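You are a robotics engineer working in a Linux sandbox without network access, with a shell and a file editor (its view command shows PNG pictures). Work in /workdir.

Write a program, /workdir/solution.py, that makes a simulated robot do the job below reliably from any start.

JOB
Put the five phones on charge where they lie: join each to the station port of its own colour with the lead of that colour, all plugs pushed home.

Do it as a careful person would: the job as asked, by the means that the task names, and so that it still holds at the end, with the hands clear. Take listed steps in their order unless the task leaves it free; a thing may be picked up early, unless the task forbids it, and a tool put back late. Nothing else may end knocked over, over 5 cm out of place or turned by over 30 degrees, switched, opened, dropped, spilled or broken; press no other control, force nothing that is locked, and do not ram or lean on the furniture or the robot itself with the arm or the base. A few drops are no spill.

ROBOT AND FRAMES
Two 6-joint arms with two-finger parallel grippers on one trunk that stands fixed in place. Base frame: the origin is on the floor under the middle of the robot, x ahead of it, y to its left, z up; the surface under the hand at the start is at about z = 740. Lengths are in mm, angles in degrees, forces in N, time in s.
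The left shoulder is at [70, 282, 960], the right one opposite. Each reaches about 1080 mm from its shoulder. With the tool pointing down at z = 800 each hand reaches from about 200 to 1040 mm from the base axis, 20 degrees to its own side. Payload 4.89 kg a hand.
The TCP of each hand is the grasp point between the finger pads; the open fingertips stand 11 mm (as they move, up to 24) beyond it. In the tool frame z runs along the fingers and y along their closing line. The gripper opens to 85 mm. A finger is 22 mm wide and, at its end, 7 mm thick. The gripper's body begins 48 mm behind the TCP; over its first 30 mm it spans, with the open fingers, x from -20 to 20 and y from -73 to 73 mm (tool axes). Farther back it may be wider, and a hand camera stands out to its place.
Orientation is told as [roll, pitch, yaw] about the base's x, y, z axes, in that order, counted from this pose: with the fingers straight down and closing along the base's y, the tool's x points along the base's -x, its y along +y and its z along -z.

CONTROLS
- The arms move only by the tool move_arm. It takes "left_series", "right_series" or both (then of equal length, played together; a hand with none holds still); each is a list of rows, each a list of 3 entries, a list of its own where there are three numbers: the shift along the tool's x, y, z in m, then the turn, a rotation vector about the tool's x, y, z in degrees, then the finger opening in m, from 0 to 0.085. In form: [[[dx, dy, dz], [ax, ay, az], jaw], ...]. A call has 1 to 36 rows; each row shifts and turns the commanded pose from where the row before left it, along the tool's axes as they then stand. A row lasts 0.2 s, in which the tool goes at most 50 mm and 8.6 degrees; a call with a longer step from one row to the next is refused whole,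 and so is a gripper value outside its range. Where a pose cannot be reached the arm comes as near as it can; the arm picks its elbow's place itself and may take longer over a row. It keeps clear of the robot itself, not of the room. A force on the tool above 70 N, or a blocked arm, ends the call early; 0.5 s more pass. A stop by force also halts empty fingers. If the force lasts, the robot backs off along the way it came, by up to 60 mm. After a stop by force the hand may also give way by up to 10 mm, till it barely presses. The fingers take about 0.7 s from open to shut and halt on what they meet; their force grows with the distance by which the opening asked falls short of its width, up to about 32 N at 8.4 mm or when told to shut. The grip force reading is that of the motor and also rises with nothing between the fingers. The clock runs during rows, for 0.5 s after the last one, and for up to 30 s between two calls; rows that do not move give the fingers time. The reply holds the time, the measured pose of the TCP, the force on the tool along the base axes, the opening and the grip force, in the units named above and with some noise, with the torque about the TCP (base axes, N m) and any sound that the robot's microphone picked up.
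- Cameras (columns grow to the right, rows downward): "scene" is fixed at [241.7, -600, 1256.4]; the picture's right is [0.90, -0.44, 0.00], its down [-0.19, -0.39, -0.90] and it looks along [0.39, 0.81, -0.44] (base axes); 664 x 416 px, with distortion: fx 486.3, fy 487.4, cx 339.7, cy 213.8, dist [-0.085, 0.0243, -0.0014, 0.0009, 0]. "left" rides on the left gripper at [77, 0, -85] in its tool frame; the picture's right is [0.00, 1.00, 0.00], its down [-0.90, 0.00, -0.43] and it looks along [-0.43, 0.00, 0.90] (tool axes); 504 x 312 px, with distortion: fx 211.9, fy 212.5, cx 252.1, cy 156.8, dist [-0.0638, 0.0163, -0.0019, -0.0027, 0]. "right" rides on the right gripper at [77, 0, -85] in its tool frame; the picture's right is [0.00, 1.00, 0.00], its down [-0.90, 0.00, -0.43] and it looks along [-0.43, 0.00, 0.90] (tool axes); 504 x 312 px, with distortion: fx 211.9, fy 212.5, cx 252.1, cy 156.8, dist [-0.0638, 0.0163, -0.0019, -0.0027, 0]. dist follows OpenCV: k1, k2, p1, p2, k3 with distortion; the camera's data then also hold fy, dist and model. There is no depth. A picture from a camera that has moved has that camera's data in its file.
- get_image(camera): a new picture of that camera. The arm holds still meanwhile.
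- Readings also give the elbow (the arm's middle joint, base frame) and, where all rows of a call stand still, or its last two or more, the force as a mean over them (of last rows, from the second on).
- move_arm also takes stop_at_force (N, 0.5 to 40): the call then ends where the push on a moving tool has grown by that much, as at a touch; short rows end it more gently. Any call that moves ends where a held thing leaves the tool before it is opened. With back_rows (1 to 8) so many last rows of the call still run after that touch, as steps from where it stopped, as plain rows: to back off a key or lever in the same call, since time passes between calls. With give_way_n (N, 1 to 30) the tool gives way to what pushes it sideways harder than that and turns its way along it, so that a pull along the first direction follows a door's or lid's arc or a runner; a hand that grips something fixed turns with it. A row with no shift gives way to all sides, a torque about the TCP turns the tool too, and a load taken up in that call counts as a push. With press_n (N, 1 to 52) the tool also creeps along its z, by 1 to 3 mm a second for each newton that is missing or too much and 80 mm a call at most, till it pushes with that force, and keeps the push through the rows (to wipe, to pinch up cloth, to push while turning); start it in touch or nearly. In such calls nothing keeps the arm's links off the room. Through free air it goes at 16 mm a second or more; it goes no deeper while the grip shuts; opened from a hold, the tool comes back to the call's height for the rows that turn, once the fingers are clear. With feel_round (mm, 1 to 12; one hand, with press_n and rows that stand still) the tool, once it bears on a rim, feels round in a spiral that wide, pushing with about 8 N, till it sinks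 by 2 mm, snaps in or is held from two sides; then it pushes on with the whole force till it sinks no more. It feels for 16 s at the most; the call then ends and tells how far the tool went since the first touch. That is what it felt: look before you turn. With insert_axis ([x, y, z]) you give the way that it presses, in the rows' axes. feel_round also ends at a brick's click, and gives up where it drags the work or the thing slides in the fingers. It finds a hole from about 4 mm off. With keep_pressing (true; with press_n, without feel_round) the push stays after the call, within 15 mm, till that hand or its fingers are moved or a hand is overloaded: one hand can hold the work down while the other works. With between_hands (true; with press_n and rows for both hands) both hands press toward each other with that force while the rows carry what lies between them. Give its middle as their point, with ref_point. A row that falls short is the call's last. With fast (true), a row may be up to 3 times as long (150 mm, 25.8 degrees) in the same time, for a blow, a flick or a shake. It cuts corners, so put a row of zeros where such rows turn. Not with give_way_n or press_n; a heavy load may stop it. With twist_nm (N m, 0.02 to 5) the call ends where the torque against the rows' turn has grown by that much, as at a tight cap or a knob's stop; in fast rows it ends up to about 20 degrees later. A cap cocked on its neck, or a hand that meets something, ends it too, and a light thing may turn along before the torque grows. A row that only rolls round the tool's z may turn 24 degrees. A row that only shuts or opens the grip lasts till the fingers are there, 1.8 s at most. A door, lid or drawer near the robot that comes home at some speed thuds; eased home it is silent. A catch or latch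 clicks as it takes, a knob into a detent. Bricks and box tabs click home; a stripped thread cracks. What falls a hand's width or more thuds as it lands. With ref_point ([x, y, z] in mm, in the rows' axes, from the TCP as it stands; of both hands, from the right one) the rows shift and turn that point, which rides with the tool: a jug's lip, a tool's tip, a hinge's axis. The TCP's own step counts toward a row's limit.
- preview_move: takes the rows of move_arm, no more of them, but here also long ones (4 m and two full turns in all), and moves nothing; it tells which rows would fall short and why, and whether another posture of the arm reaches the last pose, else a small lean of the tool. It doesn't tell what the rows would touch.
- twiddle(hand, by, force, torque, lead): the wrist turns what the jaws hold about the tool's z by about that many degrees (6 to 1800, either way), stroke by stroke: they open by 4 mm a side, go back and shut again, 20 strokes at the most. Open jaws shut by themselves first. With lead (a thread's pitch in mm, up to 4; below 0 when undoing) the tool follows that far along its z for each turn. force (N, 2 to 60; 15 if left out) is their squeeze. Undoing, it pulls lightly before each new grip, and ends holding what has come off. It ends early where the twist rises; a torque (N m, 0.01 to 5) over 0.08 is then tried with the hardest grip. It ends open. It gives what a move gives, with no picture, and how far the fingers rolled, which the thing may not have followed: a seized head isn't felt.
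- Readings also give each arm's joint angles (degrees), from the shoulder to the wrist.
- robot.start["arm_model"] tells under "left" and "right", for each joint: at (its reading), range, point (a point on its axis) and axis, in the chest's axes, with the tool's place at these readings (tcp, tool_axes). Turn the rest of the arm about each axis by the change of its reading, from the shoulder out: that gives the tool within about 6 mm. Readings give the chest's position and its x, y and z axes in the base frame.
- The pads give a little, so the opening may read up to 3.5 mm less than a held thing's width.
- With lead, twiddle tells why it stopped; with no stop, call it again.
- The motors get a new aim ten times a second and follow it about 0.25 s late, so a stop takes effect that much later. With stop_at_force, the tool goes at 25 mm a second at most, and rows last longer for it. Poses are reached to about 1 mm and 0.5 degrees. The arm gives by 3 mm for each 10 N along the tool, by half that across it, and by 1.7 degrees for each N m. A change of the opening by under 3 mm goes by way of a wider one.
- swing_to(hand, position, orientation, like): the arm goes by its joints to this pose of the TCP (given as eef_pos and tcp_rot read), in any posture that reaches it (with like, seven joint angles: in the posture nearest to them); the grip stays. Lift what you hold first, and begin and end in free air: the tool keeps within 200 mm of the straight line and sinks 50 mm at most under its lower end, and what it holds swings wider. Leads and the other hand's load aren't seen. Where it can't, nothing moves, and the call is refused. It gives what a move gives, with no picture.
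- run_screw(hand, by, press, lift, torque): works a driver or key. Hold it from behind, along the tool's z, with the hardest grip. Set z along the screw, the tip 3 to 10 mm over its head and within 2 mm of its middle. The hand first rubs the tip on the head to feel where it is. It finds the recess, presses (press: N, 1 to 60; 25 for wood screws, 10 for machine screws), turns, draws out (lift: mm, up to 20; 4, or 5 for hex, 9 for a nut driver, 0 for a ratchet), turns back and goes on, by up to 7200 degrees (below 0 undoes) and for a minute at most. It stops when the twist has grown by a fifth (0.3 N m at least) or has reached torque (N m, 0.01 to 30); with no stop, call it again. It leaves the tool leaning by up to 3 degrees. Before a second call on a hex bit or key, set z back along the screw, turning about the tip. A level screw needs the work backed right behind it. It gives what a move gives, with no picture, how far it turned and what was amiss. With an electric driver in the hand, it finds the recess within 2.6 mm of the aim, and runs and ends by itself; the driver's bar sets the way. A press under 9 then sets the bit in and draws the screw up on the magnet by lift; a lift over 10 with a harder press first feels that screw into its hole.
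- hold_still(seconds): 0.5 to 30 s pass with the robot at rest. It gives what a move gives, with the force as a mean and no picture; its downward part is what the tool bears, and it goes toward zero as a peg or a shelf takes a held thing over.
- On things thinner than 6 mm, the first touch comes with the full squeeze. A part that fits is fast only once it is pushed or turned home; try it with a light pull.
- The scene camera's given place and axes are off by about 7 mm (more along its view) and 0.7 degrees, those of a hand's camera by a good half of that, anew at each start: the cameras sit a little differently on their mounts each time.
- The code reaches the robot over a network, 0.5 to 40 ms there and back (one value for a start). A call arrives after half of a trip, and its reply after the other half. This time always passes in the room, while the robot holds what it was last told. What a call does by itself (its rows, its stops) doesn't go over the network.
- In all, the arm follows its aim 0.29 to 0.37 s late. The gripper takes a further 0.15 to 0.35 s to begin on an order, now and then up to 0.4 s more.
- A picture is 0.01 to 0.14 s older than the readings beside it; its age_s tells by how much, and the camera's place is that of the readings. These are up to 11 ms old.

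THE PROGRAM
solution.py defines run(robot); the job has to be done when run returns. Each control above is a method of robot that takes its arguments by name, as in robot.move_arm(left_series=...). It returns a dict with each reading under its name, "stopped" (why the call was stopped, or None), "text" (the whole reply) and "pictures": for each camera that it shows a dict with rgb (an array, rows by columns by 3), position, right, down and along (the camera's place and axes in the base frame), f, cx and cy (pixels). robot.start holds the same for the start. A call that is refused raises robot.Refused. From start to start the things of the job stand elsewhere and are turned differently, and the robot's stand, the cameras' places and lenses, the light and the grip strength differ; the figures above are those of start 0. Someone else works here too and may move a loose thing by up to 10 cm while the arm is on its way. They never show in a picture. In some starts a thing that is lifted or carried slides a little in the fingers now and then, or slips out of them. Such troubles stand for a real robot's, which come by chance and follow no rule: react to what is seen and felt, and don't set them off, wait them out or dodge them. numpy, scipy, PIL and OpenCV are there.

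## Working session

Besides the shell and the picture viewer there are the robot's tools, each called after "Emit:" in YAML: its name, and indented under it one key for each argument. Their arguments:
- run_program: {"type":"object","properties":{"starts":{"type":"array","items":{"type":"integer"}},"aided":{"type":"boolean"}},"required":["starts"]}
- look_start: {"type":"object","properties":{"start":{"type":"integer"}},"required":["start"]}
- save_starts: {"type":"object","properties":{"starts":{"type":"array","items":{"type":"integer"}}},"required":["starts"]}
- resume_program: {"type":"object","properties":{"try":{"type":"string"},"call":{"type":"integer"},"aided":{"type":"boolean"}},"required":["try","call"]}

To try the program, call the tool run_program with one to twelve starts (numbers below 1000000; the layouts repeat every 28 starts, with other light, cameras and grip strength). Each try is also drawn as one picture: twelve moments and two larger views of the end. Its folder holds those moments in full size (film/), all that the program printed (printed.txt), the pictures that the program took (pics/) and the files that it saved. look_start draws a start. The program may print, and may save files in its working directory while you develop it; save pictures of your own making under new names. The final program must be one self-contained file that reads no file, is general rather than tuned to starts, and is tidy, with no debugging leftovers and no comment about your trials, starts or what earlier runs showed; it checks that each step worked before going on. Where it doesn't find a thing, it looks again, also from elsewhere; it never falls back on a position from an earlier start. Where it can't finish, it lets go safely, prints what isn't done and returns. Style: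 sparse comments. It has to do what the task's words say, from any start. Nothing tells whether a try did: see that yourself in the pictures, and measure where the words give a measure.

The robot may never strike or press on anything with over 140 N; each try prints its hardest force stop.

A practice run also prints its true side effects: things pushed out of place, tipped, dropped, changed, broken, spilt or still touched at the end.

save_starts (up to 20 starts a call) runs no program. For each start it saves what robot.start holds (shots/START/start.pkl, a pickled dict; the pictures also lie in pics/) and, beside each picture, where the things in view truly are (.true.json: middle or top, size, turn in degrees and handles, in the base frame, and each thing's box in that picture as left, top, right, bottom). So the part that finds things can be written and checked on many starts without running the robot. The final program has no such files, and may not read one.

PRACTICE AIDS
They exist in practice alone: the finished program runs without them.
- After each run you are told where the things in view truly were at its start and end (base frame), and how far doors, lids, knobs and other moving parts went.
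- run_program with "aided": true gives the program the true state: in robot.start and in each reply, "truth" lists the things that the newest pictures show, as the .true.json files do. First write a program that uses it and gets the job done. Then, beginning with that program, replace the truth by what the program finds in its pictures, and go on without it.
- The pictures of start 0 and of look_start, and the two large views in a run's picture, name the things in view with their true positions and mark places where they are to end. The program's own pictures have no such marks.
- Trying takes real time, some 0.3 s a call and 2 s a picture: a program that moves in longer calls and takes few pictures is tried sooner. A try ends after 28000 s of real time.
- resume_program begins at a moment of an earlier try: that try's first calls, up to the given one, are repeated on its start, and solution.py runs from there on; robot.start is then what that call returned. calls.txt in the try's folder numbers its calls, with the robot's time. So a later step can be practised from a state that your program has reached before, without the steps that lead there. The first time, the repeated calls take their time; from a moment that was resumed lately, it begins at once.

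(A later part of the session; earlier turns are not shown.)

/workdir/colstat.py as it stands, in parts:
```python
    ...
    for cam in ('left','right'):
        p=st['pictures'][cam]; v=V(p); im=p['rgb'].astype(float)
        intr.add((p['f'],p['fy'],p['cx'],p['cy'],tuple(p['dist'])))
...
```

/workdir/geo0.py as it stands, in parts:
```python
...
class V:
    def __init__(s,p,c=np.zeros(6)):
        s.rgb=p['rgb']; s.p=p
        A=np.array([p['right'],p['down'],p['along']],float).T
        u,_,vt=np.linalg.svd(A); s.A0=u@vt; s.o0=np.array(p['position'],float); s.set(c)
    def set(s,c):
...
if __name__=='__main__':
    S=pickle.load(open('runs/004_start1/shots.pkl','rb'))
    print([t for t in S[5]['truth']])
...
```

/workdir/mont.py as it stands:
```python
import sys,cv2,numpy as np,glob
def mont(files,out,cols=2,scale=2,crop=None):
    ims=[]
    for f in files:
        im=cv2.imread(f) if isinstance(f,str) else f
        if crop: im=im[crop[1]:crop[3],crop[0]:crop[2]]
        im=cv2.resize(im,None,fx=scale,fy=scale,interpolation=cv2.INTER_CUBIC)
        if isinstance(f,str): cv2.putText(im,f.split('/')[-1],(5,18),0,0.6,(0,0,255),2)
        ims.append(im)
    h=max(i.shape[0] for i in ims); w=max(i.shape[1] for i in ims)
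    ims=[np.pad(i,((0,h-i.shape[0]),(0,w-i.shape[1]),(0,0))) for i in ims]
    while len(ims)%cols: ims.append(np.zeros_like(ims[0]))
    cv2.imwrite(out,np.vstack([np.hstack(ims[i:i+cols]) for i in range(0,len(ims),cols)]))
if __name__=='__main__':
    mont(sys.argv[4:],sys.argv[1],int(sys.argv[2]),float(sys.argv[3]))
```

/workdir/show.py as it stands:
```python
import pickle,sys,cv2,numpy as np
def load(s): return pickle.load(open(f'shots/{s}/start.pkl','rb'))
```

View /workdir/v/a.png

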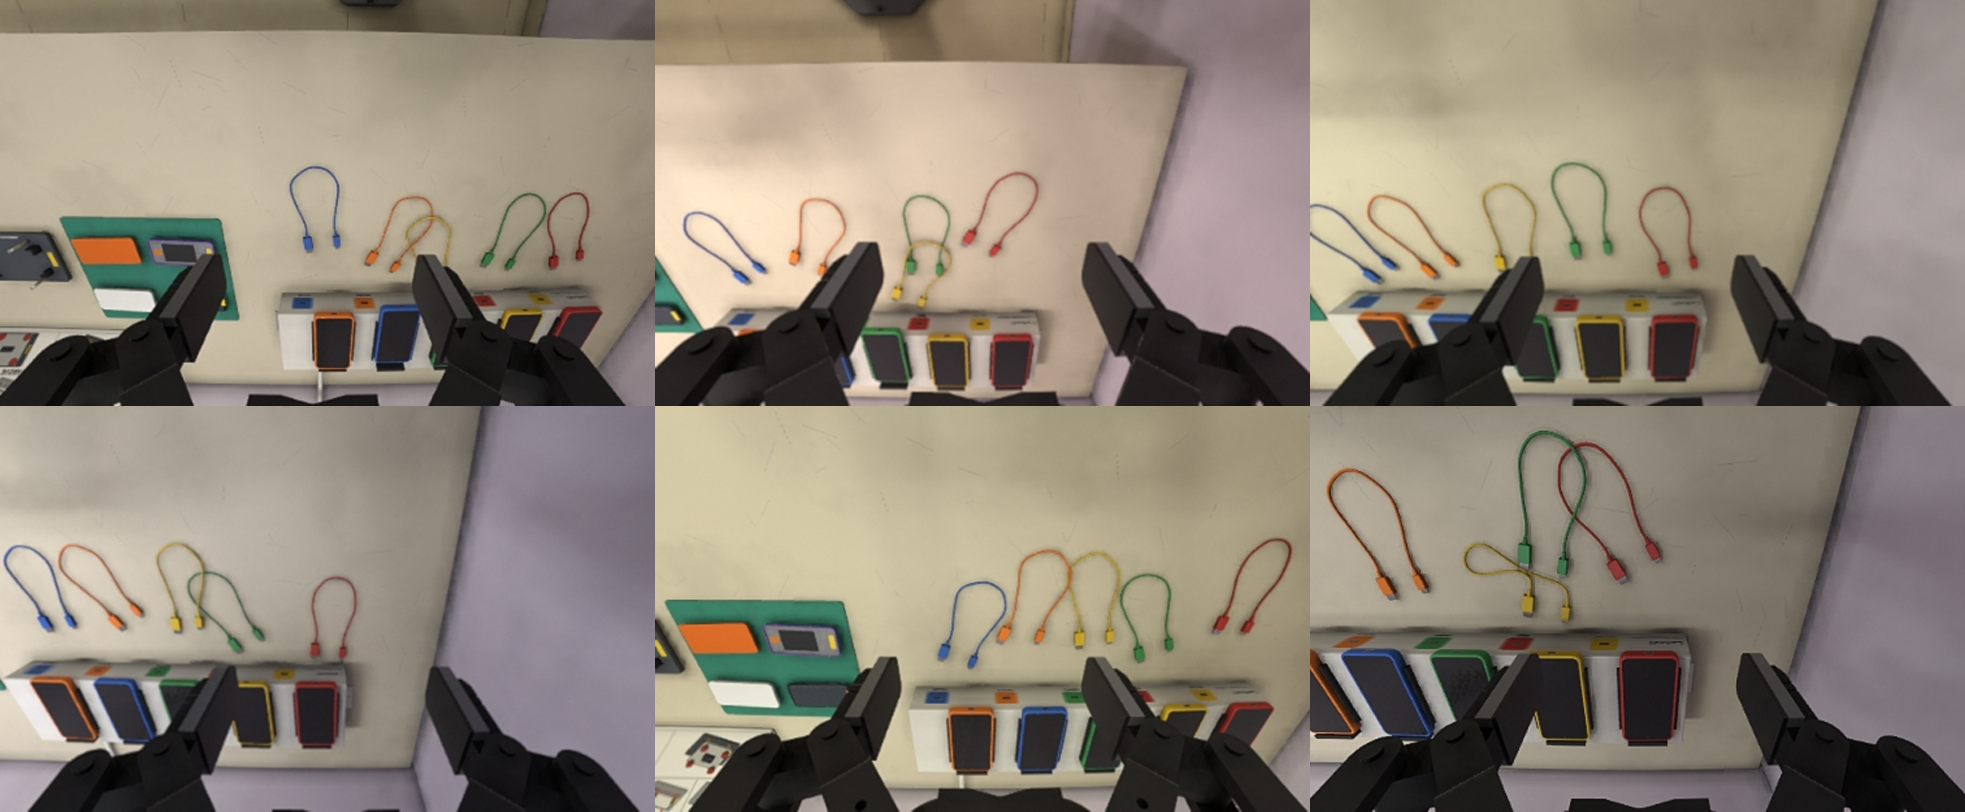

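```bash
mkdir -p /workdir/src; cd /workdir; cat > src/a_head.py <<'E'
"""Puts five phones on charge: each lead goes from the station port to the phone of its colour."""
import cv2
import numpy as np
from scipy import ndimage
from scipy.optimize import least_squares
from scipy.spatial.transform import Rotation

HANDS = ("left", "right")
HUES = {"red": (-2, 13), "orange": (25.5, 12), "yellow": (50, 13), "green": (141, 24), "blue": (222, 18)}
TABLE_Z = 740.0
UP = np.array([0.0, 0.0, 1.0])

# The station, in mm: colour plates with their slots, and the phones on top.
PLATE_SIZE, PLATE_RISE = (40.0, 32.0), 30.0
PHONE_RISE, PHONE_OVERHANG = 69.0, 14.0
SLOT_SIZE = {"wide": (14.5, 7.0), "small": (11.0, 5.0)}


def turn(axes, degrees):
    return Rotation.from_euler(axes, degrees, degrees=True).as_matrix()


def tool_axes(yaw=0.0, lean=0.0, roll=0.0):
    """Fingers down, leaning forward by lean and sideways by roll, then turned by yaw."""
    return turn("yxz", [-lean, roll, yaw]) @ np.diag([-1.0, 1.0, -1.0])


def wrap(degrees):
    return (degrees + 180.0) % 360.0 - 180.0


def norm(vector):
    return float(np.linalg.norm(vector))


class Camera:
    """What is learnt about a hand camera: its white point and the error of its mount."""

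    def __init__(self):
        self.white = None
        self.mount = np.zeros(6)


class View:
    """One picture with its geometry and a soft mask for each colour."""

    def __init__(self, picture, camera):
        self.picture, self.camera = picture, camera
        self.rgb = np.asarray(picture["rgb"], np.float32)
        left, _, right = np.linalg.svd(np.array([picture[k] for k in ("right", "down", "along")], float).T)
        self.given_axes = left @ right
        self.given_origin = np.array(picture["position"], float)
        self.masks = {}
        self.hsv = None
        self.remount(camera.mount)

    def remount(self, mount):
        self.origin = self.given_origin + self.given_axes @ mount[:3]
        self.axes = self.given_axes @ Rotation.from_rotvec(np.radians(mount[3:6])).as_matrix()

    def project(self, points):
        p = self.picture
        local = (np.asarray(points, float) - self.origin) @ self.axes
        depth = np.maximum(local[..., 2], 1.0)
        x, y = np.clip(local[..., 0] / depth, -3, 3), np.clip(local[..., 1] / depth, -3, 3)
        k1, k2, p1, p2, k3 = p.get("dist", np.zeros(5))
        r = x * x + y * y
        k = 1 + r * (k1 + r * (k2 + r * k3))
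        u = x * k + 2 * p1 * x * y + p2 * (r + 2 * x * x)
        v = y * k + p1 * (r + 2 * y * y) + 2 * p2 * x * y
        return np.stack([u * p["f"] + p["cx"], v * p.get("fy", p["f"]) + p["cy"]], -1)

    def ray(self, pixel):
        p = self.picture
        matrix = np.array([[p["f"], 0, p["cx"]], [0, p.get("fy", p["f"]), p["cy"]], [0, 0, 1.0]])
        flat = cv2.undistortPoints(np.array([[pixel]], float), matrix, np.array(p.get("dist", np.zeros(5)), float))
        way = self.axes @ np.append(flat[0, 0], 1.0)
        return way / norm(way)

    def at_height(self, pixel, z):
        way = self.ray(pixel)
        return self.origin + way * (z - self.origin[2]) / way[2]

    def shows(self, points, margin=4):
        uv = self.project(points)
        height, width = self.rgb.shape[:2]
        return ((uv >= margin) & (uv <= np.array([width, height]) - 1 - margin)).all(-1)

    def sample(self, image, points, border=0.0):
        uv = self.project(points).astype(np.float32)
        return cv2.remap(image, uv[..., 0], uv[..., 1], cv2.INTER_LINEAR, borderValue=border)

    def balanced(self):
        if self.hsv is None:
            self.hsv = cv2.cvtColor((self.rgb / self.camera.white).astype(np.float32), cv2.COLOR_RGB2HSV)
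        return self.hsv

    def mask(self, colour):
        if colour not in self.masks:
            hue, saturation, value = cv2.split(self.balanced())
            middle, spread = HUES[colour]
            gate = np.clip((spread + 2 - np.abs(wrap(hue - middle))) / 4, 0, 1)
            strength = saturation * value / np.maximum(value, 55.0)
            self.masks[colour] = (gate * np.clip((strength - 0.14) / 0.36, 0, 1)).astype(np.float32)
        return self.masks[colour]

    def footprint(self, point, way):
        """Millimetres along way that one pixel covers at point."""
        return 1.0 / max(norm(self.project(point + way) - self.project(point)), 1e-3)


def plane_grid(middle, across, up, half, step):
    a, b = (np.arange(-round(h / step), round(h / step) + 1) * step for h in half)
    return middle + a[None, :, None] * across + b[:, None, None] * up


def box_image(size, half, step, radius=0.0):
    a, b = (np.abs(np.arange(-round(h / step), round(h / step) + 1) * step) for h in half)
    da, db = a[None] - size[0] / 2 + radius, b[:, None] - size[1] / 2 + radius
    distance = np.hypot(np.maximum(da, 0), np.maximum(db, 0)) + np.minimum(np.maximum(da, db), 0) - radius
    return np.clip(0.5 - distance / step, 0, 1).astype(np.float32)


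def measure_white(view):
    """The table's colour, scaled to unit brightness; it stands for white in all colour tests."""
    points = plane_grid(np.array([560.0, view.origin[1] / 2, TABLE_Z]), np.eye(3)[0], np.eye(3)[1], (110, 200), 5)
    colour = np.median(view.sample(view.rgb, points)[view.shows(points)], axis=0)
    return colour / colour.mean()


def find_plates(views):
    """Rough places of the colour plates: the upright plane on which most of them look right."""
    step, half = 2.0, (PLATE_SIZE[0] / 2 + 8, PLATE_SIZE[1] / 2 + 6)
    inside = box_image(PLATE_SIZE, half, step)
    template = inside / inside.sum() - (1 - inside) / (1 - inside).sum()
    best_total, best = 0.0, {}
    for x in np.arange(560.0, 1040.0, 4.0):
        grid = plane_grid(np.array([x, 100.0, TABLE_Z + PLATE_RISE]), np.eye(3)[1], UP, (600, half[1]), step)
        found = {}
        for view in views:
            uv = view.project(grid).astype(np.float32)
            for colour in HUES:
                strip = cv2.remap(view.mask(colour), uv[..., 0], uv[..., 1], cv2.INTER_LINEAR)
                scores = cv2.matchTemplate(strip, template, cv2.TM_CCORR)[0]
                k = int(scores.argmax())
                if scores[k] > found.get(colour, (0.45,))[0]:
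                    found[colour] = (scores[k], grid[template.shape[0] // 2, k + template.shape[1] // 2])
        total = sum(score for score, _ in found.values())
        if total > best_total:
            best_total, best = total, {colour: place for colour, (_, place) in found.items()}
    return best


def find_slot(view, colour, kind, guess, across, search):
    """The pixel of a slot's middle, sought within search (sideways, upright) of guess, or None."""
    step = 0.25
    if kind == "wide":
        half = (PLATE_SIZE[0] / 2 + 3, PLATE_SIZE[1] / 2 + 3)
        template = box_image(PLATE_SIZE, half, step, 4.0) - box_image(SLOT_SIZE[kind], half, step)
    else:
        half = (SLOT_SIZE[kind][0] / 2 + 7, SLOT_SIZE[kind][1] / 2 + 2.5)
        template = 1 - box_image(SLOT_SIZE[kind], half, step)
    blur = np.array([view.footprint(guess, UP), view.footprint(guess, across)])
    if blur.max() > (3.0 if kind == "wide" else 1.9):
        return None
    template = ndimage.gaussian_filter(template, 0.7 * blur / step, mode="nearest")
    grid = plane_grid(guess, across, UP, np.add(half, search), step)
    scores = cv2.matchTemplate(view.sample(view.mask(colour), grid), template, cv2.TM_CCOEFF_NORMED)
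    row, column = np.unravel_index(np.argmax(scores), scores.shape)
    if not (0 < row < scores.shape[0] - 1 and 0 < column < scores.shape[1] - 1):
        return None
    if scores[row, column] < (0.9 if kind == "wide" else 0.8):
        return None
    point = grid[row + template.shape[0] // 2, column + template.shape[1] // 2].copy()
    for way, (a, b, c) in ((UP, scores[row - 1:row + 2, column]), (across, scores[row, column - 1:column + 2])):
        point += way * step * 0.5 * (a - c) / min(a - 2 * b + c, -1e-9)
    if not view.shows(np.array([point - across * half[0], point + across * half[0]]), 2).all():
        return None
    return view.project(point)


def adjust(camera, sightings, guesses):
    """Solves for the camera's mount error and the slots' places from (view, key, pixel) sightings."""
    keys = sorted({key for _, key, _ in sightings})
    views = {view: [(keys.index(k), pixel) for v, k, pixel in sightings if v is view] for view, _, _ in sightings}
    start = np.array([guesses[key] for key in keys])

    def errors(values):
        points = values[6:].reshape(-1, 3)
        parts = [values[:6] / np.array([4, 4, 4, 0.5, 0.5, 0.5]), (points - start).ravel() / 40]
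        for view, seen in views.items():
            view.remount(values[:6])
            parts.append((view.project(points[[k for k, _ in seen]]) - [pixel for _, pixel in seen]).ravel() / 0.15)
        return np.concatenate(parts)

    fit = least_squares(errors, np.append(camera.mount, start), loss="soft_l1", f_scale=2.0)
    camera.mount = fit.x[:6]
    misfit = errors(fit.x)[6 + start.size:] * 0.15
    return dict(zip(keys, fit.x[6:].reshape(-1, 3))), float(np.sqrt(np.mean(misfit ** 2)))
E
cat > t1.py <<'E'
exec(open('src/a_head.py').read())
import pickle,time
np.set_printoptions(precision=2,suppress=True,linewidth=150)
S=pickle.load(open('runs/004_start1/shots.pkl','rb'))
cam=Camera()
vs=[View(s['pictures']['right'],cam) for s in S if 'right' in s['pictures']]
cam.white=measure_white(vs[0]); print(cam.white)
t=time.time(); pl=find_plates([vs[7]]); print(pl,time.time()-t)
G={(c,'wide'):p for c,p in pl.items()}
x=np.mean([p[0] for p in pl.values()])
G['orange','small']=np.array([x-14,-142,809]); G['blue','small']=np.array([x-14,-18,809]);G['green','small']=np.array([x-14,106,809])
for it in range(3):
    si=[]
    for v in vs:
        v.remount(cam.mount)
        for k,g in G.items():
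            px=find_slot(v,*k,g,np.eye(3)[1],(12,8) if it==0 else (3,3))
            if px is not None: si.append((v,k,px))
    P,e=adjust(cam,si,G); G.update(P)
    print(len(si),e,cam.mount,P)
for v,k,px in si: print(vs.index(v),k,v.project(P[k])-px)
pickle.dump((cam.mount,cam.white),open('m1.pkl','wb'))
from mont import mont
R=lambda v,m,a,b,h,st: v.sample(v.rgb,plane_grid(np.array(m,float),np.array(a,float),np.array(b,float),h,st))[...,::-1].clip(0,255).astype(np.uint8)
ims=[R(vs[i],P[k],[0,1,0],[0,0,-1],(25,20),.1) for i,k in ((3,('blue','wide')),(6,('orange','wide')),(5,('orange','small')))]
def pv(i,c,yaw,z=748.5):
    a=turn('z',yaw+90); return R(vs[i],[*c,z],a[:,0],a[:,1],(32,15),.1)
ims+=[pv(1,(772,-214),-122),pv(1,(743,-62),-120),pv(8,(743,-62),-120),pv(8,(770,-16),-120),pv(9,(770,-16),-120),pv(1,(802,-168),-122)]
mont(ims,'v/a.png',3,1)
E
python3 t1.py
```

```text
[1.05 1.03 0.92]
{'red': array([816., 164., 770.]), 'orange': array([816., -76., 770.]), 'green': array([816.,  42., 770.]), 'blue': array([ 816., -198.,  770.])} 0.36316585540771484
10 2.736656206479975 [-4.81  4.53 -6.19  0.96 -0.5  -0.05] {('blue', 'small'): array([810.78, -20.53, 807.85]), ('green', 'small'): array([806.56,  99.44, 806.97]), ('orange', 'small'): array([ 806.23, -144.6 ,  809.66])}
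9 0.09378869982428016 [-5.45  2.22 -6.23  0.1   0.29  0.55] {('blue', 'small'): array([808.85, -19.39, 809.31]), ('green', 'small'): array([806.47, 101.79, 811.22]), ('orange', 'small'): array([ 809.11, -143.51,  808.98])}
10 0.15283614069208662 [-3.1   0.83 -5.59 -0.12  0.28  0.43] {('blue', 'small'): array([808.95, -17.26, 808.24]), ('green', 'small'): array([805.04, 103.22, 810.78]), ('orange', 'small'): array([ 809.44, -141.14,  808.23])}
1 ('orange', 'small') [0.06 0.04]
2 ('orange', 'small') [-0.06 -0.19]
4 ('orange', 'small') [0.18 0.47]
4 ('blue', 'small') [0.11 0.25]
5 ('orange', 'small') [-0.04  0.1 ]
5 ('blue', 'small') [ 0.04 -0.1 ]
6 ('orange', 'small') [-0.11 -0.12]
6 ('blue', 'small') [-0.16 -0.12]
7 ('orange', 'small') [-0.01 -0.08]
7 ('green', 'small') [-0.  0.]Traceback (most recent call last):
  File "/workdir/t1.py", line 25, in <module>
    ims=[R(vs[i],P[k],[0,1,0],[0,0,-1],(25,20),.1) for i,k in ((3,('blue','wide')),(6,('orange','wide')),(5,('orange','small')))]
                 ~^^^
KeyError: ('blue', 'wide')
```

View /workdir/v/a.png

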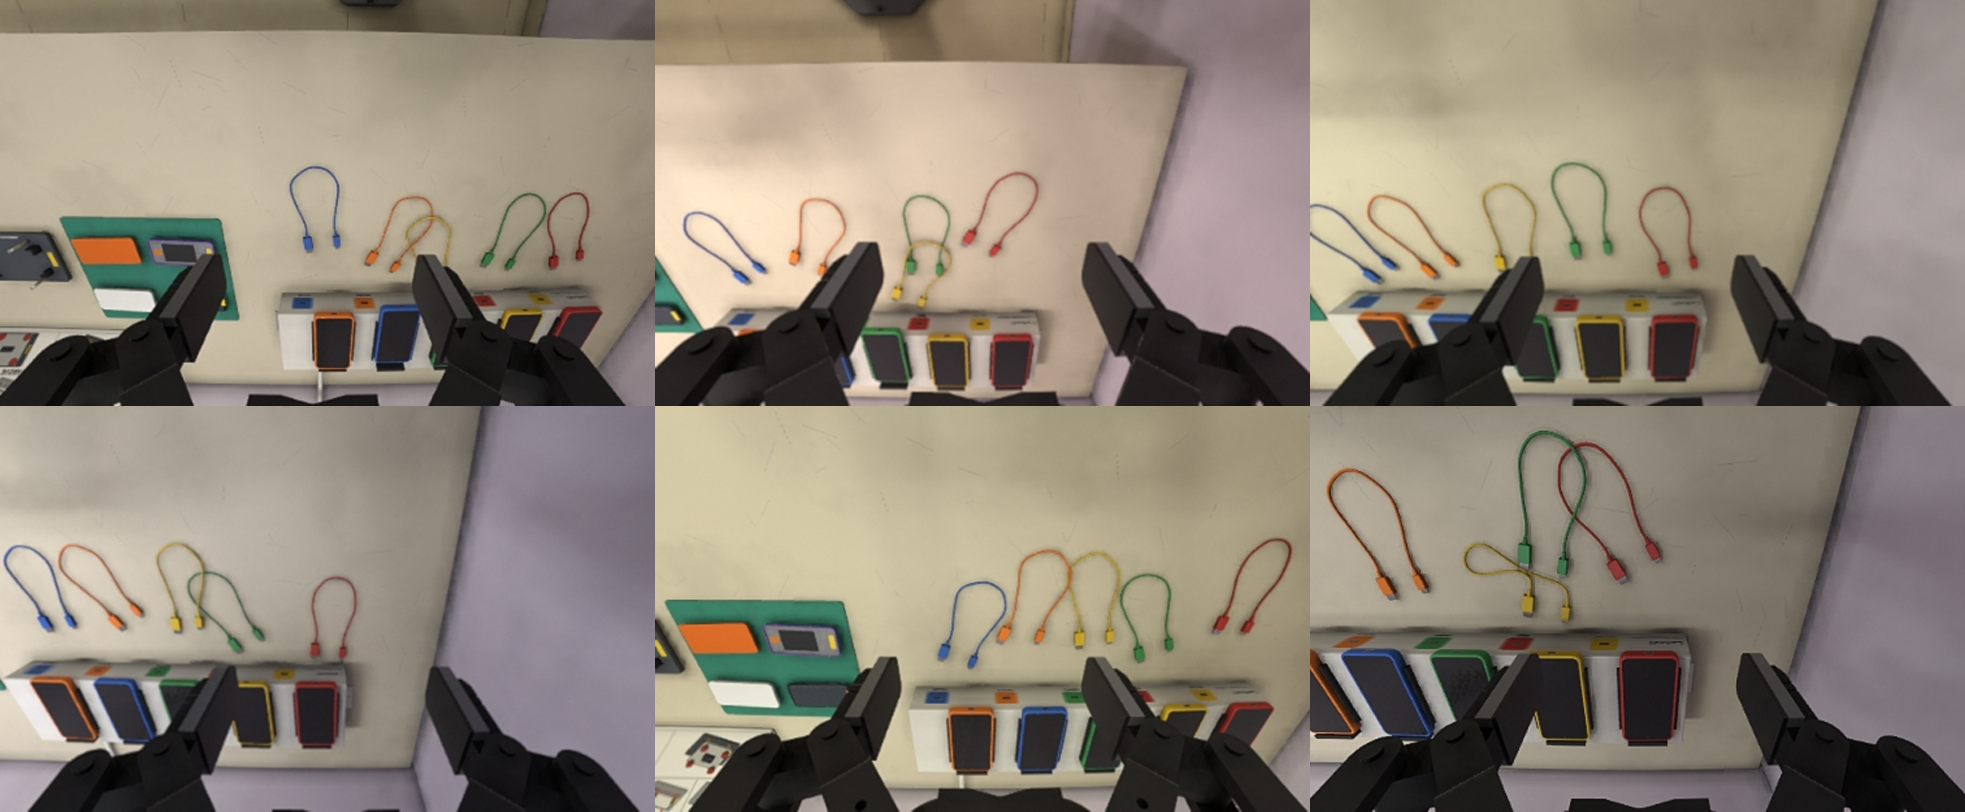

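```bash
cd /workdir; sed -i 's/(0.9 if kind == "wide" else 0.8)/(0.7 if kind == "wide" else 0.8)/' src/a_head.py; python3 t1.py | tail -45
```

```text
[1.05 1.03 0.92]
{'red': array([816., 164., 770.]), 'orange': array([816., -76., 770.]), 'green': array([816.,  42., 770.]), 'blue': array([ 816., -198.,  770.])} 0.35482072830200195
30 1.7543749808123923 [-4.44  2.51 -6.05  0.29  0.16  0.28] {('blue', 'small'): array([809.  , -18.8 , 808.52]), ('blue', 'wide'): array([ 818.86, -204.82,  771.99]), ('green', 'small'): array([805.71, 102.18, 809.96]), ('green', 'wide'): array([818.66,  42.58, 771.7 ]), ('orange', 'small'): array([ 808.33, -142.49,  809.06]), ('orange', 'wide'): array([819.06, -80.96, 771.75]), ('red', 'wide'): array([818.78, 166.54, 771.5 ])}
31 0.15007651331878866 [-3.88  1.86 -5.94  0.16  0.21  0.34] {('blue', 'small'): array([808.9 , -18.15, 808.36]), ('blue', 'wide'): array([ 819.33, -204.24,  771.58]), ('green', 'small'): array([805.39, 102.67, 810.18]), ('green', 'wide'): array([819.04,  43.53, 771.59]), ('orange', 'small'): array([ 809.05, -142.03,  808.58]), ('orange', 'wide'): array([819.33, -80.24, 771.54]), ('red', 'wide'): array([819.46, 168.03, 771.46])}
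31 0.14942073420229096 [-3.91  1.86 -5.95  0.16  0.21  0.34] {('blue', 'small'): array([808.89, -18.18, 808.36]), ('blue', 'wide'): array([ 819.33, -204.26,  771.58]), ('green', 'small'): array([805.4 , 102.66, 810.18]), ('green', 'wide'): array([819.04,  43.5 , 771.59]), ('orange', 'small'): array([ 809.04, -142.06,  808.58]), ('orange', 'wide'): array([819.32, -80.27, 771.54]), ('red', 'wide'): array([819.46, 168.01, 771.46])}
0 ('red', 'wide') [-0.15 -0.  ]
0 ('orange', 'wide') [ 0.07 -0.11]
0 ('green', 'wide') [0.03 0.06]
0 ('blue', 'wide') [0.04 0.06]
1 ('blue', 'wide') [ 0.14 -0.04]
1 ('orange', 'small') [ 0.07 -0.01]
2 ('orange', 'small') [-0.22 -0.17]
3 ('orange', 'wide') [-0.2  -0.09]
3 ('blue', 'wide') [-0.06  0.07]
4 ('orange', 'wide') [0.2  0.26]
4 ('green', 'wide') [0.07 0.19]
4 ('blue', 'wide') [-0.04  0.23]
4 ('orange', 'small') [0.27 0.38]
4 ('blue', 'small') [0.13 0.26]
5 ('orange', 'wide') [0.17 0.05]
5 ('green', 'wide') [ 0.02 -0.04]
5 ('blue', 'wide') [ 0.03 -0.04]
5 ('orange', 'small') [0.03 0.2 ]
5 ('blue', 'small') [ 0.04 -0.04]
6 ('orange', 'wide') [-0.25 -0.1 ]
6 ('green', 'wide') [-0.36 -0.18]
6 ('blue', 'wide') [-0.31 -0.23]
6 ('orange', 'small') [-0.07 -0.18]
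6 ('blue', 'small') [-0.16 -0.21]
7 ('red', 'wide') [0.14 0.06]
7 ('green', 'wide') [ 0.07 -0.01]
7 ('blue', 'wide') [ 0.03 -0.01]
7 ('orange', 'small') [-0.05  0.06]
7 ('green', 'small') [-0.  0.]
8 ('green', 'wide') [ 0.13 -0.16]
8 ('blue', 'wide') [0.17 0.01]
```

View /workdir/v/a.png

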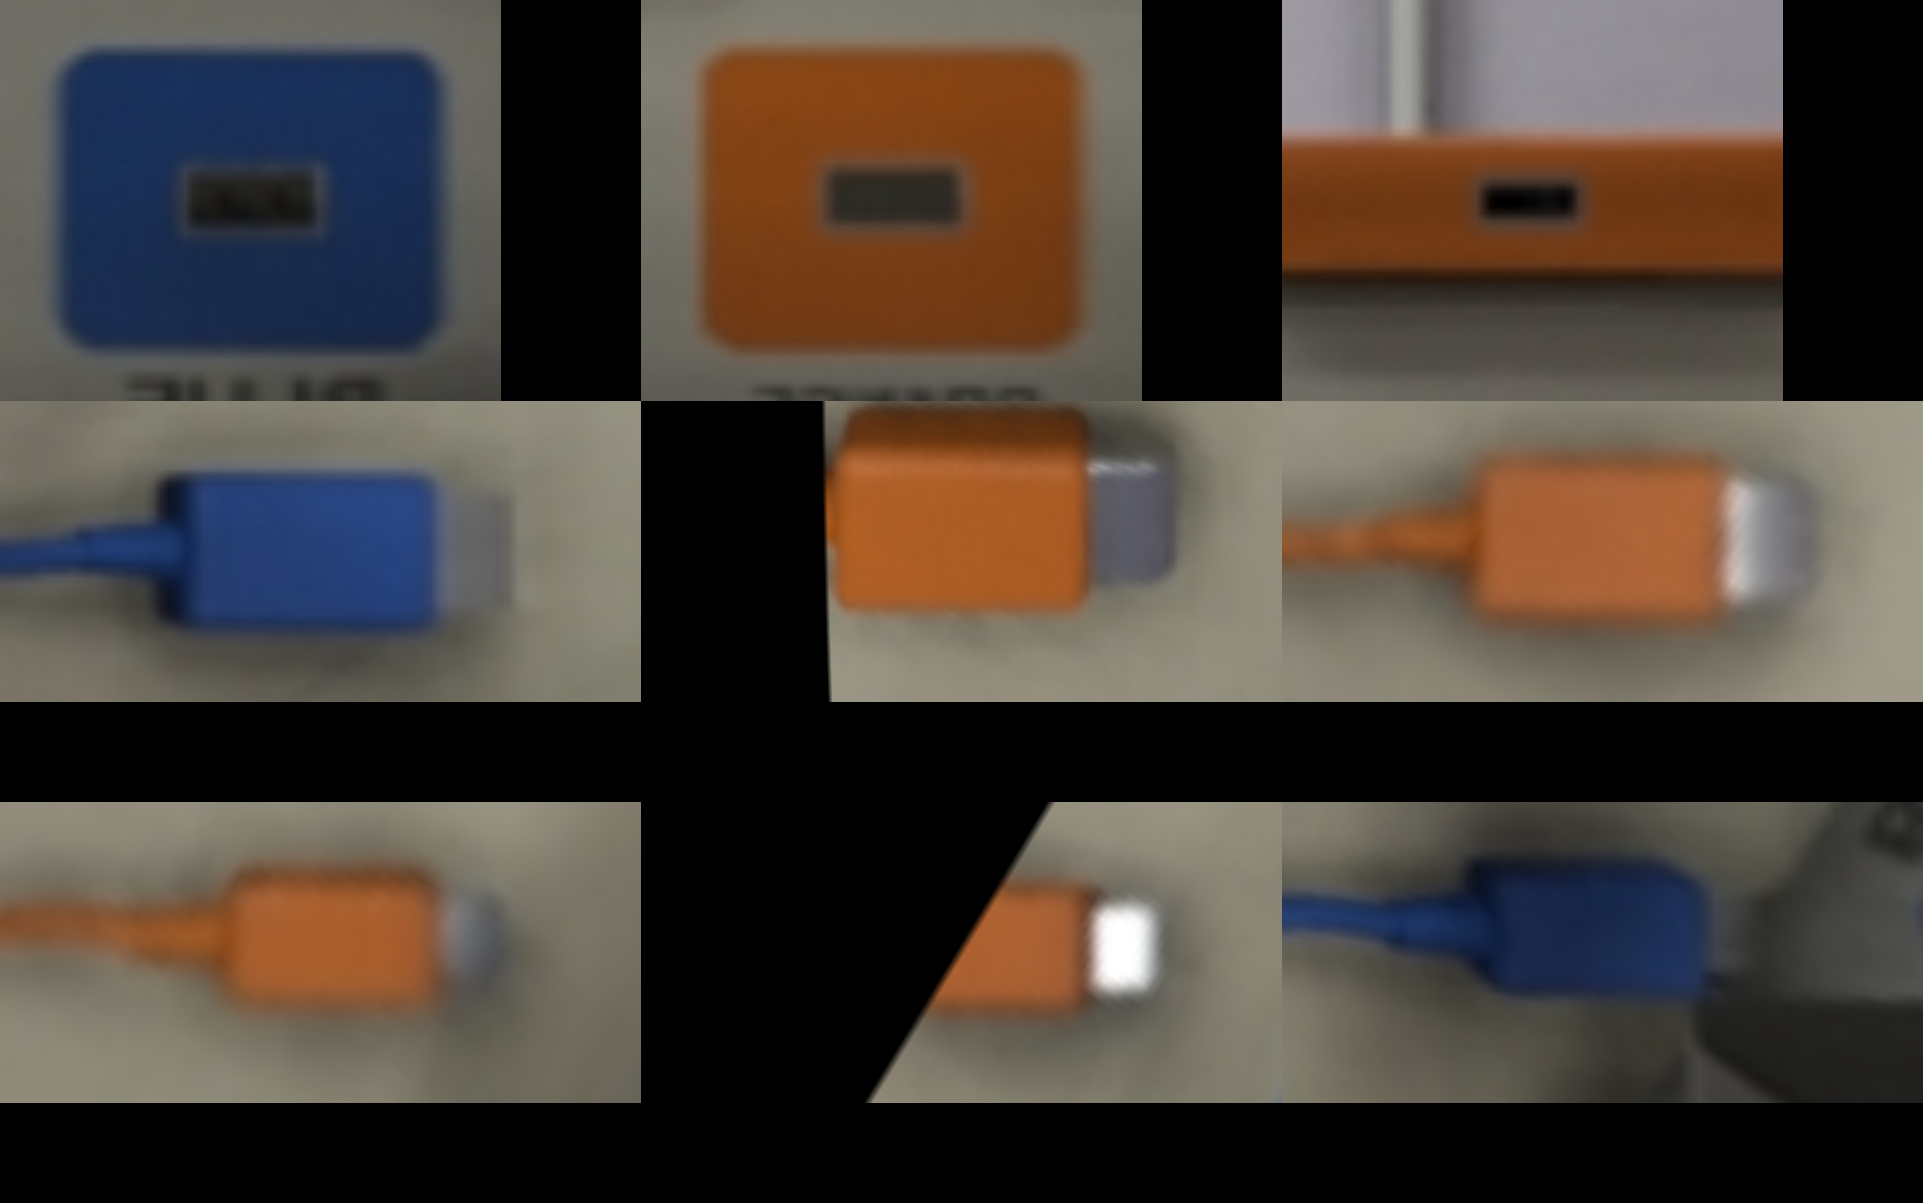

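```bash
cd /workdir; python3 - <<'E'
s=open('src/a_head.py').read()
s=s.replace('(40.0, 32.0), 30.0','(38.0, 30.5), 32.0').replace('69.0, 14.0','69.0, 10.0').replace('(14.5, 7.0), "small": (11.0, 5.0)','(15.3, 7.7), "small": (11.7, 5.5)').replace('(0.7 if kind == "wide" else 0.8)','(0.85 if kind == "wide" else 0.8)')
open('src/a_head.py','w').write(s)
E
cat > src/b_plug.py <<'E'


class Shape:
    """A plug about the middle of its body: x to the nose, y across, z through its thickness."""

    def __init__(self, length, width, thickness, nose, nose_width, nose_thickness):
        self.length, self.width, self.thickness, self.nose = length, width, thickness, nose
        self.tip = length / 2 + nose
        signs = np.array([[a, b, c] for a in (-1, 1) for b in (-1, 1) for c in (-1, 1)], float)
        core = signs * (np.array([length, width, thickness]) / 2 - 1.3)
        bulges = np.vstack([np.eye(3), (1 - np.eye(3)) * 0.707]) * 1.3
        self.body = (core[:, None] + signs[:, None] * bulges).reshape(-1, 3)
        self.metal = signs * [nose / 2, nose_width / 2, nose_thickness / 2] + [self.tip - nose / 2, 0, 0]
        ring = np.array([[0, np.cos(a), np.sin(a)] for a in np.arange(10) * np.pi / 5])
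        self.collar = np.vstack([ring * 2.5 - [length / 2, 0, 0], ring * 2.4 - [length / 2 + 10, 0, 0]])
        self.tail = np.vstack([ring * 3.5 - [length / 2 + 10, 0, 0], ring * 9 - [length / 2 + 22, 0, 0]])


SHAPES = {"wide": Shape(25.0, 16.0, 8.5, 9.5, 12.0, 4.5), "small": Shape(21.0, 12.5, 8.5, 7.0, 8.4, 2.6)}


class Plug:
    def __init__(self, colour, kind, middle, axes, misfit=0.0):
        self.colour, self.kind, self.shape = colour, kind, SHAPES[kind]
        self.middle, self.axes, self.misfit = np.array(middle, float), axes, misfit

    @property
    def heading(self):
        return float(np.degrees(np.arctan2(self.axes[1, 0], self.axes[0, 0])))

    @property
    def pitch(self):
        return float(np.degrees(np.arcsin(np.clip(self.axes[2, 0], -1, 1))))

    @property
    def roll(self):
        return float(wrap(2 * np.degrees(np.arctan2(self.axes[2, 1], self.axes[2, 2]))) / 2)

    def points(self, local):
        return self.middle + np.asarray(local, float) @ self.axes.T

    def shifted(self, change):
        """The plug moved along and turned about its own axes."""
        axes = self.axes @ Rotation.from_rotvec(np.radians(change[3:6])).as_matrix()
        return Plug(self.colour, self.kind, self.points(change[:3]), axes)
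    def __repr__(self):  #DBG
        return f"<{self.colour} {self.kind} {self.middle.round(1)} h{self.heading:.1f} p{self.pitch:.1f} r{self.roll:.1f} m{self.misfit:.3f}>"  #DBG


def outline_distance(corners, pixels):
    """Signed distance of pixels from the convex outline of the projected corners."""
    hull = corners[cv2.convexHull(corners.astype(np.float32), returnPoints=False)[:, 0]]
    edges = np.roll(hull, -1, 0) - hull
    normals = edges[:, ::-1] * [1, -1] / np.maximum(np.linalg.norm(edges, axis=1, keepdims=True), 1e-9)
    return (pixels @ normals.T - (hull * normals).sum(1)).max(1)


def silhouette(view, plug, pixels):
    shape = plug.shape
    distance = np.minimum(*(outline_distance(view.project(plug.points(part)), pixels)
                            for part in (shape.body, shape.collar)))
    if (view.origin - plug.middle) @ plug.axes[:, 0] > shape.length / 2:
        distance = np.maximum(distance, -outline_distance(view.project(plug.points(shape.metal)), pixels))
    return distance


def evidence(view, plug, reach):
    """The pixels round a plug that tell of its outline, with their mask values and weights."""
    shape = plug.shape
    uv = view.project(plug.points(np.vstack([shape.body, shape.collar])))
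    pad = reach * view.picture["f"] / norm(plug.middle - view.origin) + 1.5
    low = np.maximum(uv.min(0) - pad, 0).astype(int)
    high = np.minimum(uv.max(0) + pad + 1, view.rgb.shape[1::-1]).astype(int)
    if (high - low < 4).any():
        return None
    stride = 1 + int((high - low).max() // 70)
    rows, columns = (a.ravel() for a in np.mgrid[low[1]:high[1]:stride, low[0]:high[0]:stride])
    pixels = np.stack([columns, rows], -1).astype(float)
    distance = silhouette(view, plug, pixels)
    keep = (distance < pad) & ((outline_distance(view.project(plug.points(shape.tail)), pixels) > 0) | (distance < 0))
    rows, columns = rows[keep], columns[keep]
    others = sum(view.mask(colour)[rows, columns] for colour in HUES if colour != plug.colour)
    return pixels[keep], view.mask(plug.colour)[rows, columns], np.clip(1 - 1.5 * others, 0.25, 1)


def fit_plug(views, guess, freedom, softness=(1.2, 0.5)):
    """Fits the plug's outline to the views. freedom: how far each of its six coordinates may stray."""
    freedom = np.array(freedom, float)
    free = np.flatnonzero(freedom)
    values, plug = np.zeros(len(free) + 1), guess

    def posed(values):
        change = np.zeros(6)
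        change[free] = values[:-1]
        return guess.shifted(change)

    for soft in softness:
        data = [(view, found) for view in views for found in [evidence(view, plug, 3 * soft + 1)] if found]
        if not data:
            return None

        def errors(values):
            trial = posed(values)
            parts = [values / np.append(freedom[free], 0.15) * 0.5]
            for view, (pixels, seen, weights) in data:
                distance = silhouette(view, trial, pixels) - values[-1]
                parts.append((0.5 - 0.5 * np.tanh(distance / (2 * soft * 0.7)) - seen) * weights)
            return np.concatenate(parts)

        def slopes(values):
            here = errors(values)
            return np.stack([(errors(values + step) - here) / 0.02 for step in np.eye(len(values)) * 0.02], 1)

        values = least_squares(errors, values, slopes, loss="soft_l1", f_scale=0.3, max_nfev=14, ftol=1e-4).x
        plug = posed(values)
    area = sum((silhouette(view, plug, found[0]) < 0).sum() for view, found in data)
    plug.misfit = float((errors(values)[len(values):] ** 2).sum() / max(area, 1))
    return plug


def lying(colour, kind, place, heading):
    return Plug(colour, kind, [place[0], place[1], TABLE_Z + SHAPES[kind].thickness / 2], turn("z", heading))


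FLAT = (10, 10, 0, 0, 0, 30)
LOOSE = (5, 5, 1.5, 5, 3, 15)


def find_plugs(view, colour, middle, half, hidden):
    """The plugs of this colour that lie on the table round middle, best fit first."""
    grid = plane_grid(np.array([middle[0], middle[1], TABLE_Z + 5]), np.eye(3)[0], np.eye(3)[1], half, 1.0)
    mask = (view.sample(view.mask(colour), grid) > 0.45) & ~hidden(view, grid)
    depth = cv2.distanceTransform(mask.astype(np.uint8), cv2.DIST_L2, 5)
    labels, count = ndimage.label(depth >= 4.0)
    plugs = []
    for label in range(1, count + 1):
        core = labels == label
        if core.sum() < 12 or depth[core].max() > 16:
            continue
        blob = grid[mask & (ndimage.distance_transform_edt(~core) <= 4.0)][:, :2]
        place = blob.mean(0)
        ring = np.arange(0, 360, 15.0)
        guesses = [lying(colour, kind, place, heading) for kind in SHAPES for heading in ring]
        scores = np.array([rough_score(view, guess) for guess in guesses]).reshape(2, -1)
        fits = []
        for row, kind in enumerate(SHAPES):
            best = ring[scores[row].argmin()]
            fits += [fit_plug([view], lying(colour, kind, place, best + back), FLAT) for back in (0, 180)]
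        plugs += sorted(filter(None, fits), key=lambda plug: plug.misfit)[:1]
    return sorted(plugs, key=lambda plug: plug.misfit)


def rough_score(view, plug):
    found = evidence(view, plug, 3.0)
    if found is None:
        return 9.0
    inside = silhouette(view, plug, found[0]) < 0
    return float(((inside - found[1]) ** 2 * found[2]).sum() / max(inside.sum(), 1))
E
cat > t2.py <<'E'
exec(open('src/a_head.py').read()+open('src/b_plug.py').read())
import pickle,time
np.set_printoptions(precision=2,suppress=True,linewidth=150)
S=pickle.load(open('runs/004_start1/shots.pkl','rb'))
cam=Camera(); cam.mount,cam.white=pickle.load(open('m1.pkl','rb'))
vs=[View(s['pictures']['right'],cam) for s in S if 'right' in s['pictures']]
hid=lambda v,g: g[...,0]>819
best={}
for i in (0,1,7,8):
  for c in ('blue','orange','yellow'):
    t=time.time(); r=find_plugs(vs[i],c,(720,0),(150,280),hid); print(i,r,round(time.time()-t,2))
    for p in r: best[c,p.kind]=p
# dimension fit
for key,idx in ((('blue','wide'),(0,1,2,3,4,5,6,7,8)),(('orange','wide'),(0,4,5,6,7,8)),(('orange','small'),(0,4,5,6,7,8)),(('blue','small'),(0,2,3,4,5,6,7,8))):
    p=fit_plug([vs[i] for i in idx],best[key],LOOSE); print(p)
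    from scipy.optimize import minimize
    sh=SHAPES[key[1]]
    data=[(vs[i],evidence(vs[i],p,2.5)) for i in idx]
    def err(x):
        q=p.shifted(x[:6]); q.shape=Shape(x[6],x[7],x[8],sh.nose,8,3)
        return np.concatenate([(0.5-0.5*np.tanh((silhouette(v,q,d[0])-x[9])/0.7)-d[1])*d[2] for v,d in data])
    r=least_squares(err,np.r_[np.zeros(6)+.01,sh.length,sh.width,sh.thickness,0.01],diff_step=1e-2,loss='soft_l1',f_scale=.3); print('  ',r.x,p.shifted(r.x[:6]))
from show import load
v=View(load(13)['pictures']['left'],Camera()); print(v.at_height((565/1.3,0),740),v.at_height((460/1.3,380/1.3),740))
v=View(load(27)['pictures']['left'],Camera()); print(v.at_height((531/1.3,68/1.3),740),v.at_height((460/1.3,380/1.3),740))
E
python3 t2.py
```

```text
0 [<blue small [ 772.7 -214.1  744.2] h-32.5 p0.0 r0.0 m0.017>, <blue small [ 803.3 -169.   744.2] h-29.8 p0.0 r0.0 m0.017>] 1.15
0 [<orange wide [742.3 -62.3 744.2] h-29.4 p0.0 r0.0 m0.018>, <orange small [770.9 -16.5 744.2] h-28.7 p0.0 r0.0 m0.029>] 1.06
0 [<yellow wide [734.8  79.5 744.2] h-11.8 p0.0 r0.0 m0.027>, <yellow small [749.1 131.8 744.2] h-10.9 p0.0 r0.0 m0.035>] 0.92
1 [<blue wide [ 772.3 -214.   744.2] h-31.5 p0.0 r0.0 m0.011>, <blue small [ 802.4 -169.1  744.2] h-30.9 p0.0 r0.0 m0.029>] 1.45
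1 [<orange wide [742.4 -62.8 744.2] h-29.5 p0.0 r0.0 m0.014>] 0.76
1 [] 0.03
7 [<blue small [ 772.7 -214.1  744.2] h-30.1 p0.0 r0.0 m0.022>, <blue small [ 803.5 -169.2  744.2] h-30.3 p0.0 r0.0 m0.024>] 1.24
7 [<orange wide [742.6 -62.5 744.2] h-29.3 p0.0 r0.0 m0.020>, <orange small [770.9 -16.6 744.2] h-28.5 p0.0 r0.0 m0.022>] 1.36
7 [<yellow wide [734.9  79.3 744.2] h-12.2 p0.0 r0.0 m0.024>, <yellow small [749.  131.5 744.2] h-10.7 p0.0 r0.0 m0.030>] 1.09
8 [<blue wide [ 772.4 -214.   744.2] h-32.4 p0.0 r0.0 m0.019>, <blue small [ 802.4 -169.   744.2] h-32.0 p0.0 r0.0 m0.020>] 1.22
8 [<orange wide [741.9 -62.2 744.2] h-29.8 p0.0 r0.0 m0.014>, <orange small [770.7 -16.5 744.2] h-29.1 p0.0 r0.0 m0.024>] 0.82
8 [<yellow wide [734.8  79.1 744.2] h-12.9 p0.0 r0.0 m0.014>, <yellow small [749.2 131.1 744.2] h-12.2 p0.0 r0.0 m0.025>] 0.95
<blue wide [ 772.5 -214.   744.3] h-31.8 p0.0 r1.2 m0.023>
   [-0.2  -0.04  0.32  0.54 -0.92  0.13 24.38 15.15  6.78  0.75] <blue wide [ 772.3 -214.   744.6] h-31.7 p1.0 r1.8 m0.000>
<orange wide [742.1 -62.4 744.3] h-29.9 p0.7 r-3.8 m0.018>
   [ 0.08 -0.01 -0.04  2.84  0.4   0.27 25.28 15.13  8.22  0.61] <orange wide [742.2 -62.4 744.3] h-29.6 p0.3 r-1.0 m0.000>
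<orange small [770.7 -16.5 744.3] h-28.7 p0.1 r-7.1 m0.021>
   [ 0.06 -0.01 -0.01  5.58  0.19  0.04 21.07 11.18  7.86  0.62] <orange small [770.7 -16.5 744.3] h-28.7 p-0.1 r-1.6 m0.000>
<blue small [ 802.2 -168.8  744.9] h-30.8 p2.3 r-2.3 m0.024>
   [ 0.01 -0.09  0.16  1.86 -0.44 -0.52 20.07 11.55  7.39  0.64] <blue small [ 802.2 -168.9  745. ] h-31.3 p2.7 r-0.5 m0.000>
[370.82 681.24 740.  ] [1105.38  710.28  740.  ]
[395.02 637.22 740.  ] [1116.82  690.32  740.  ]
```

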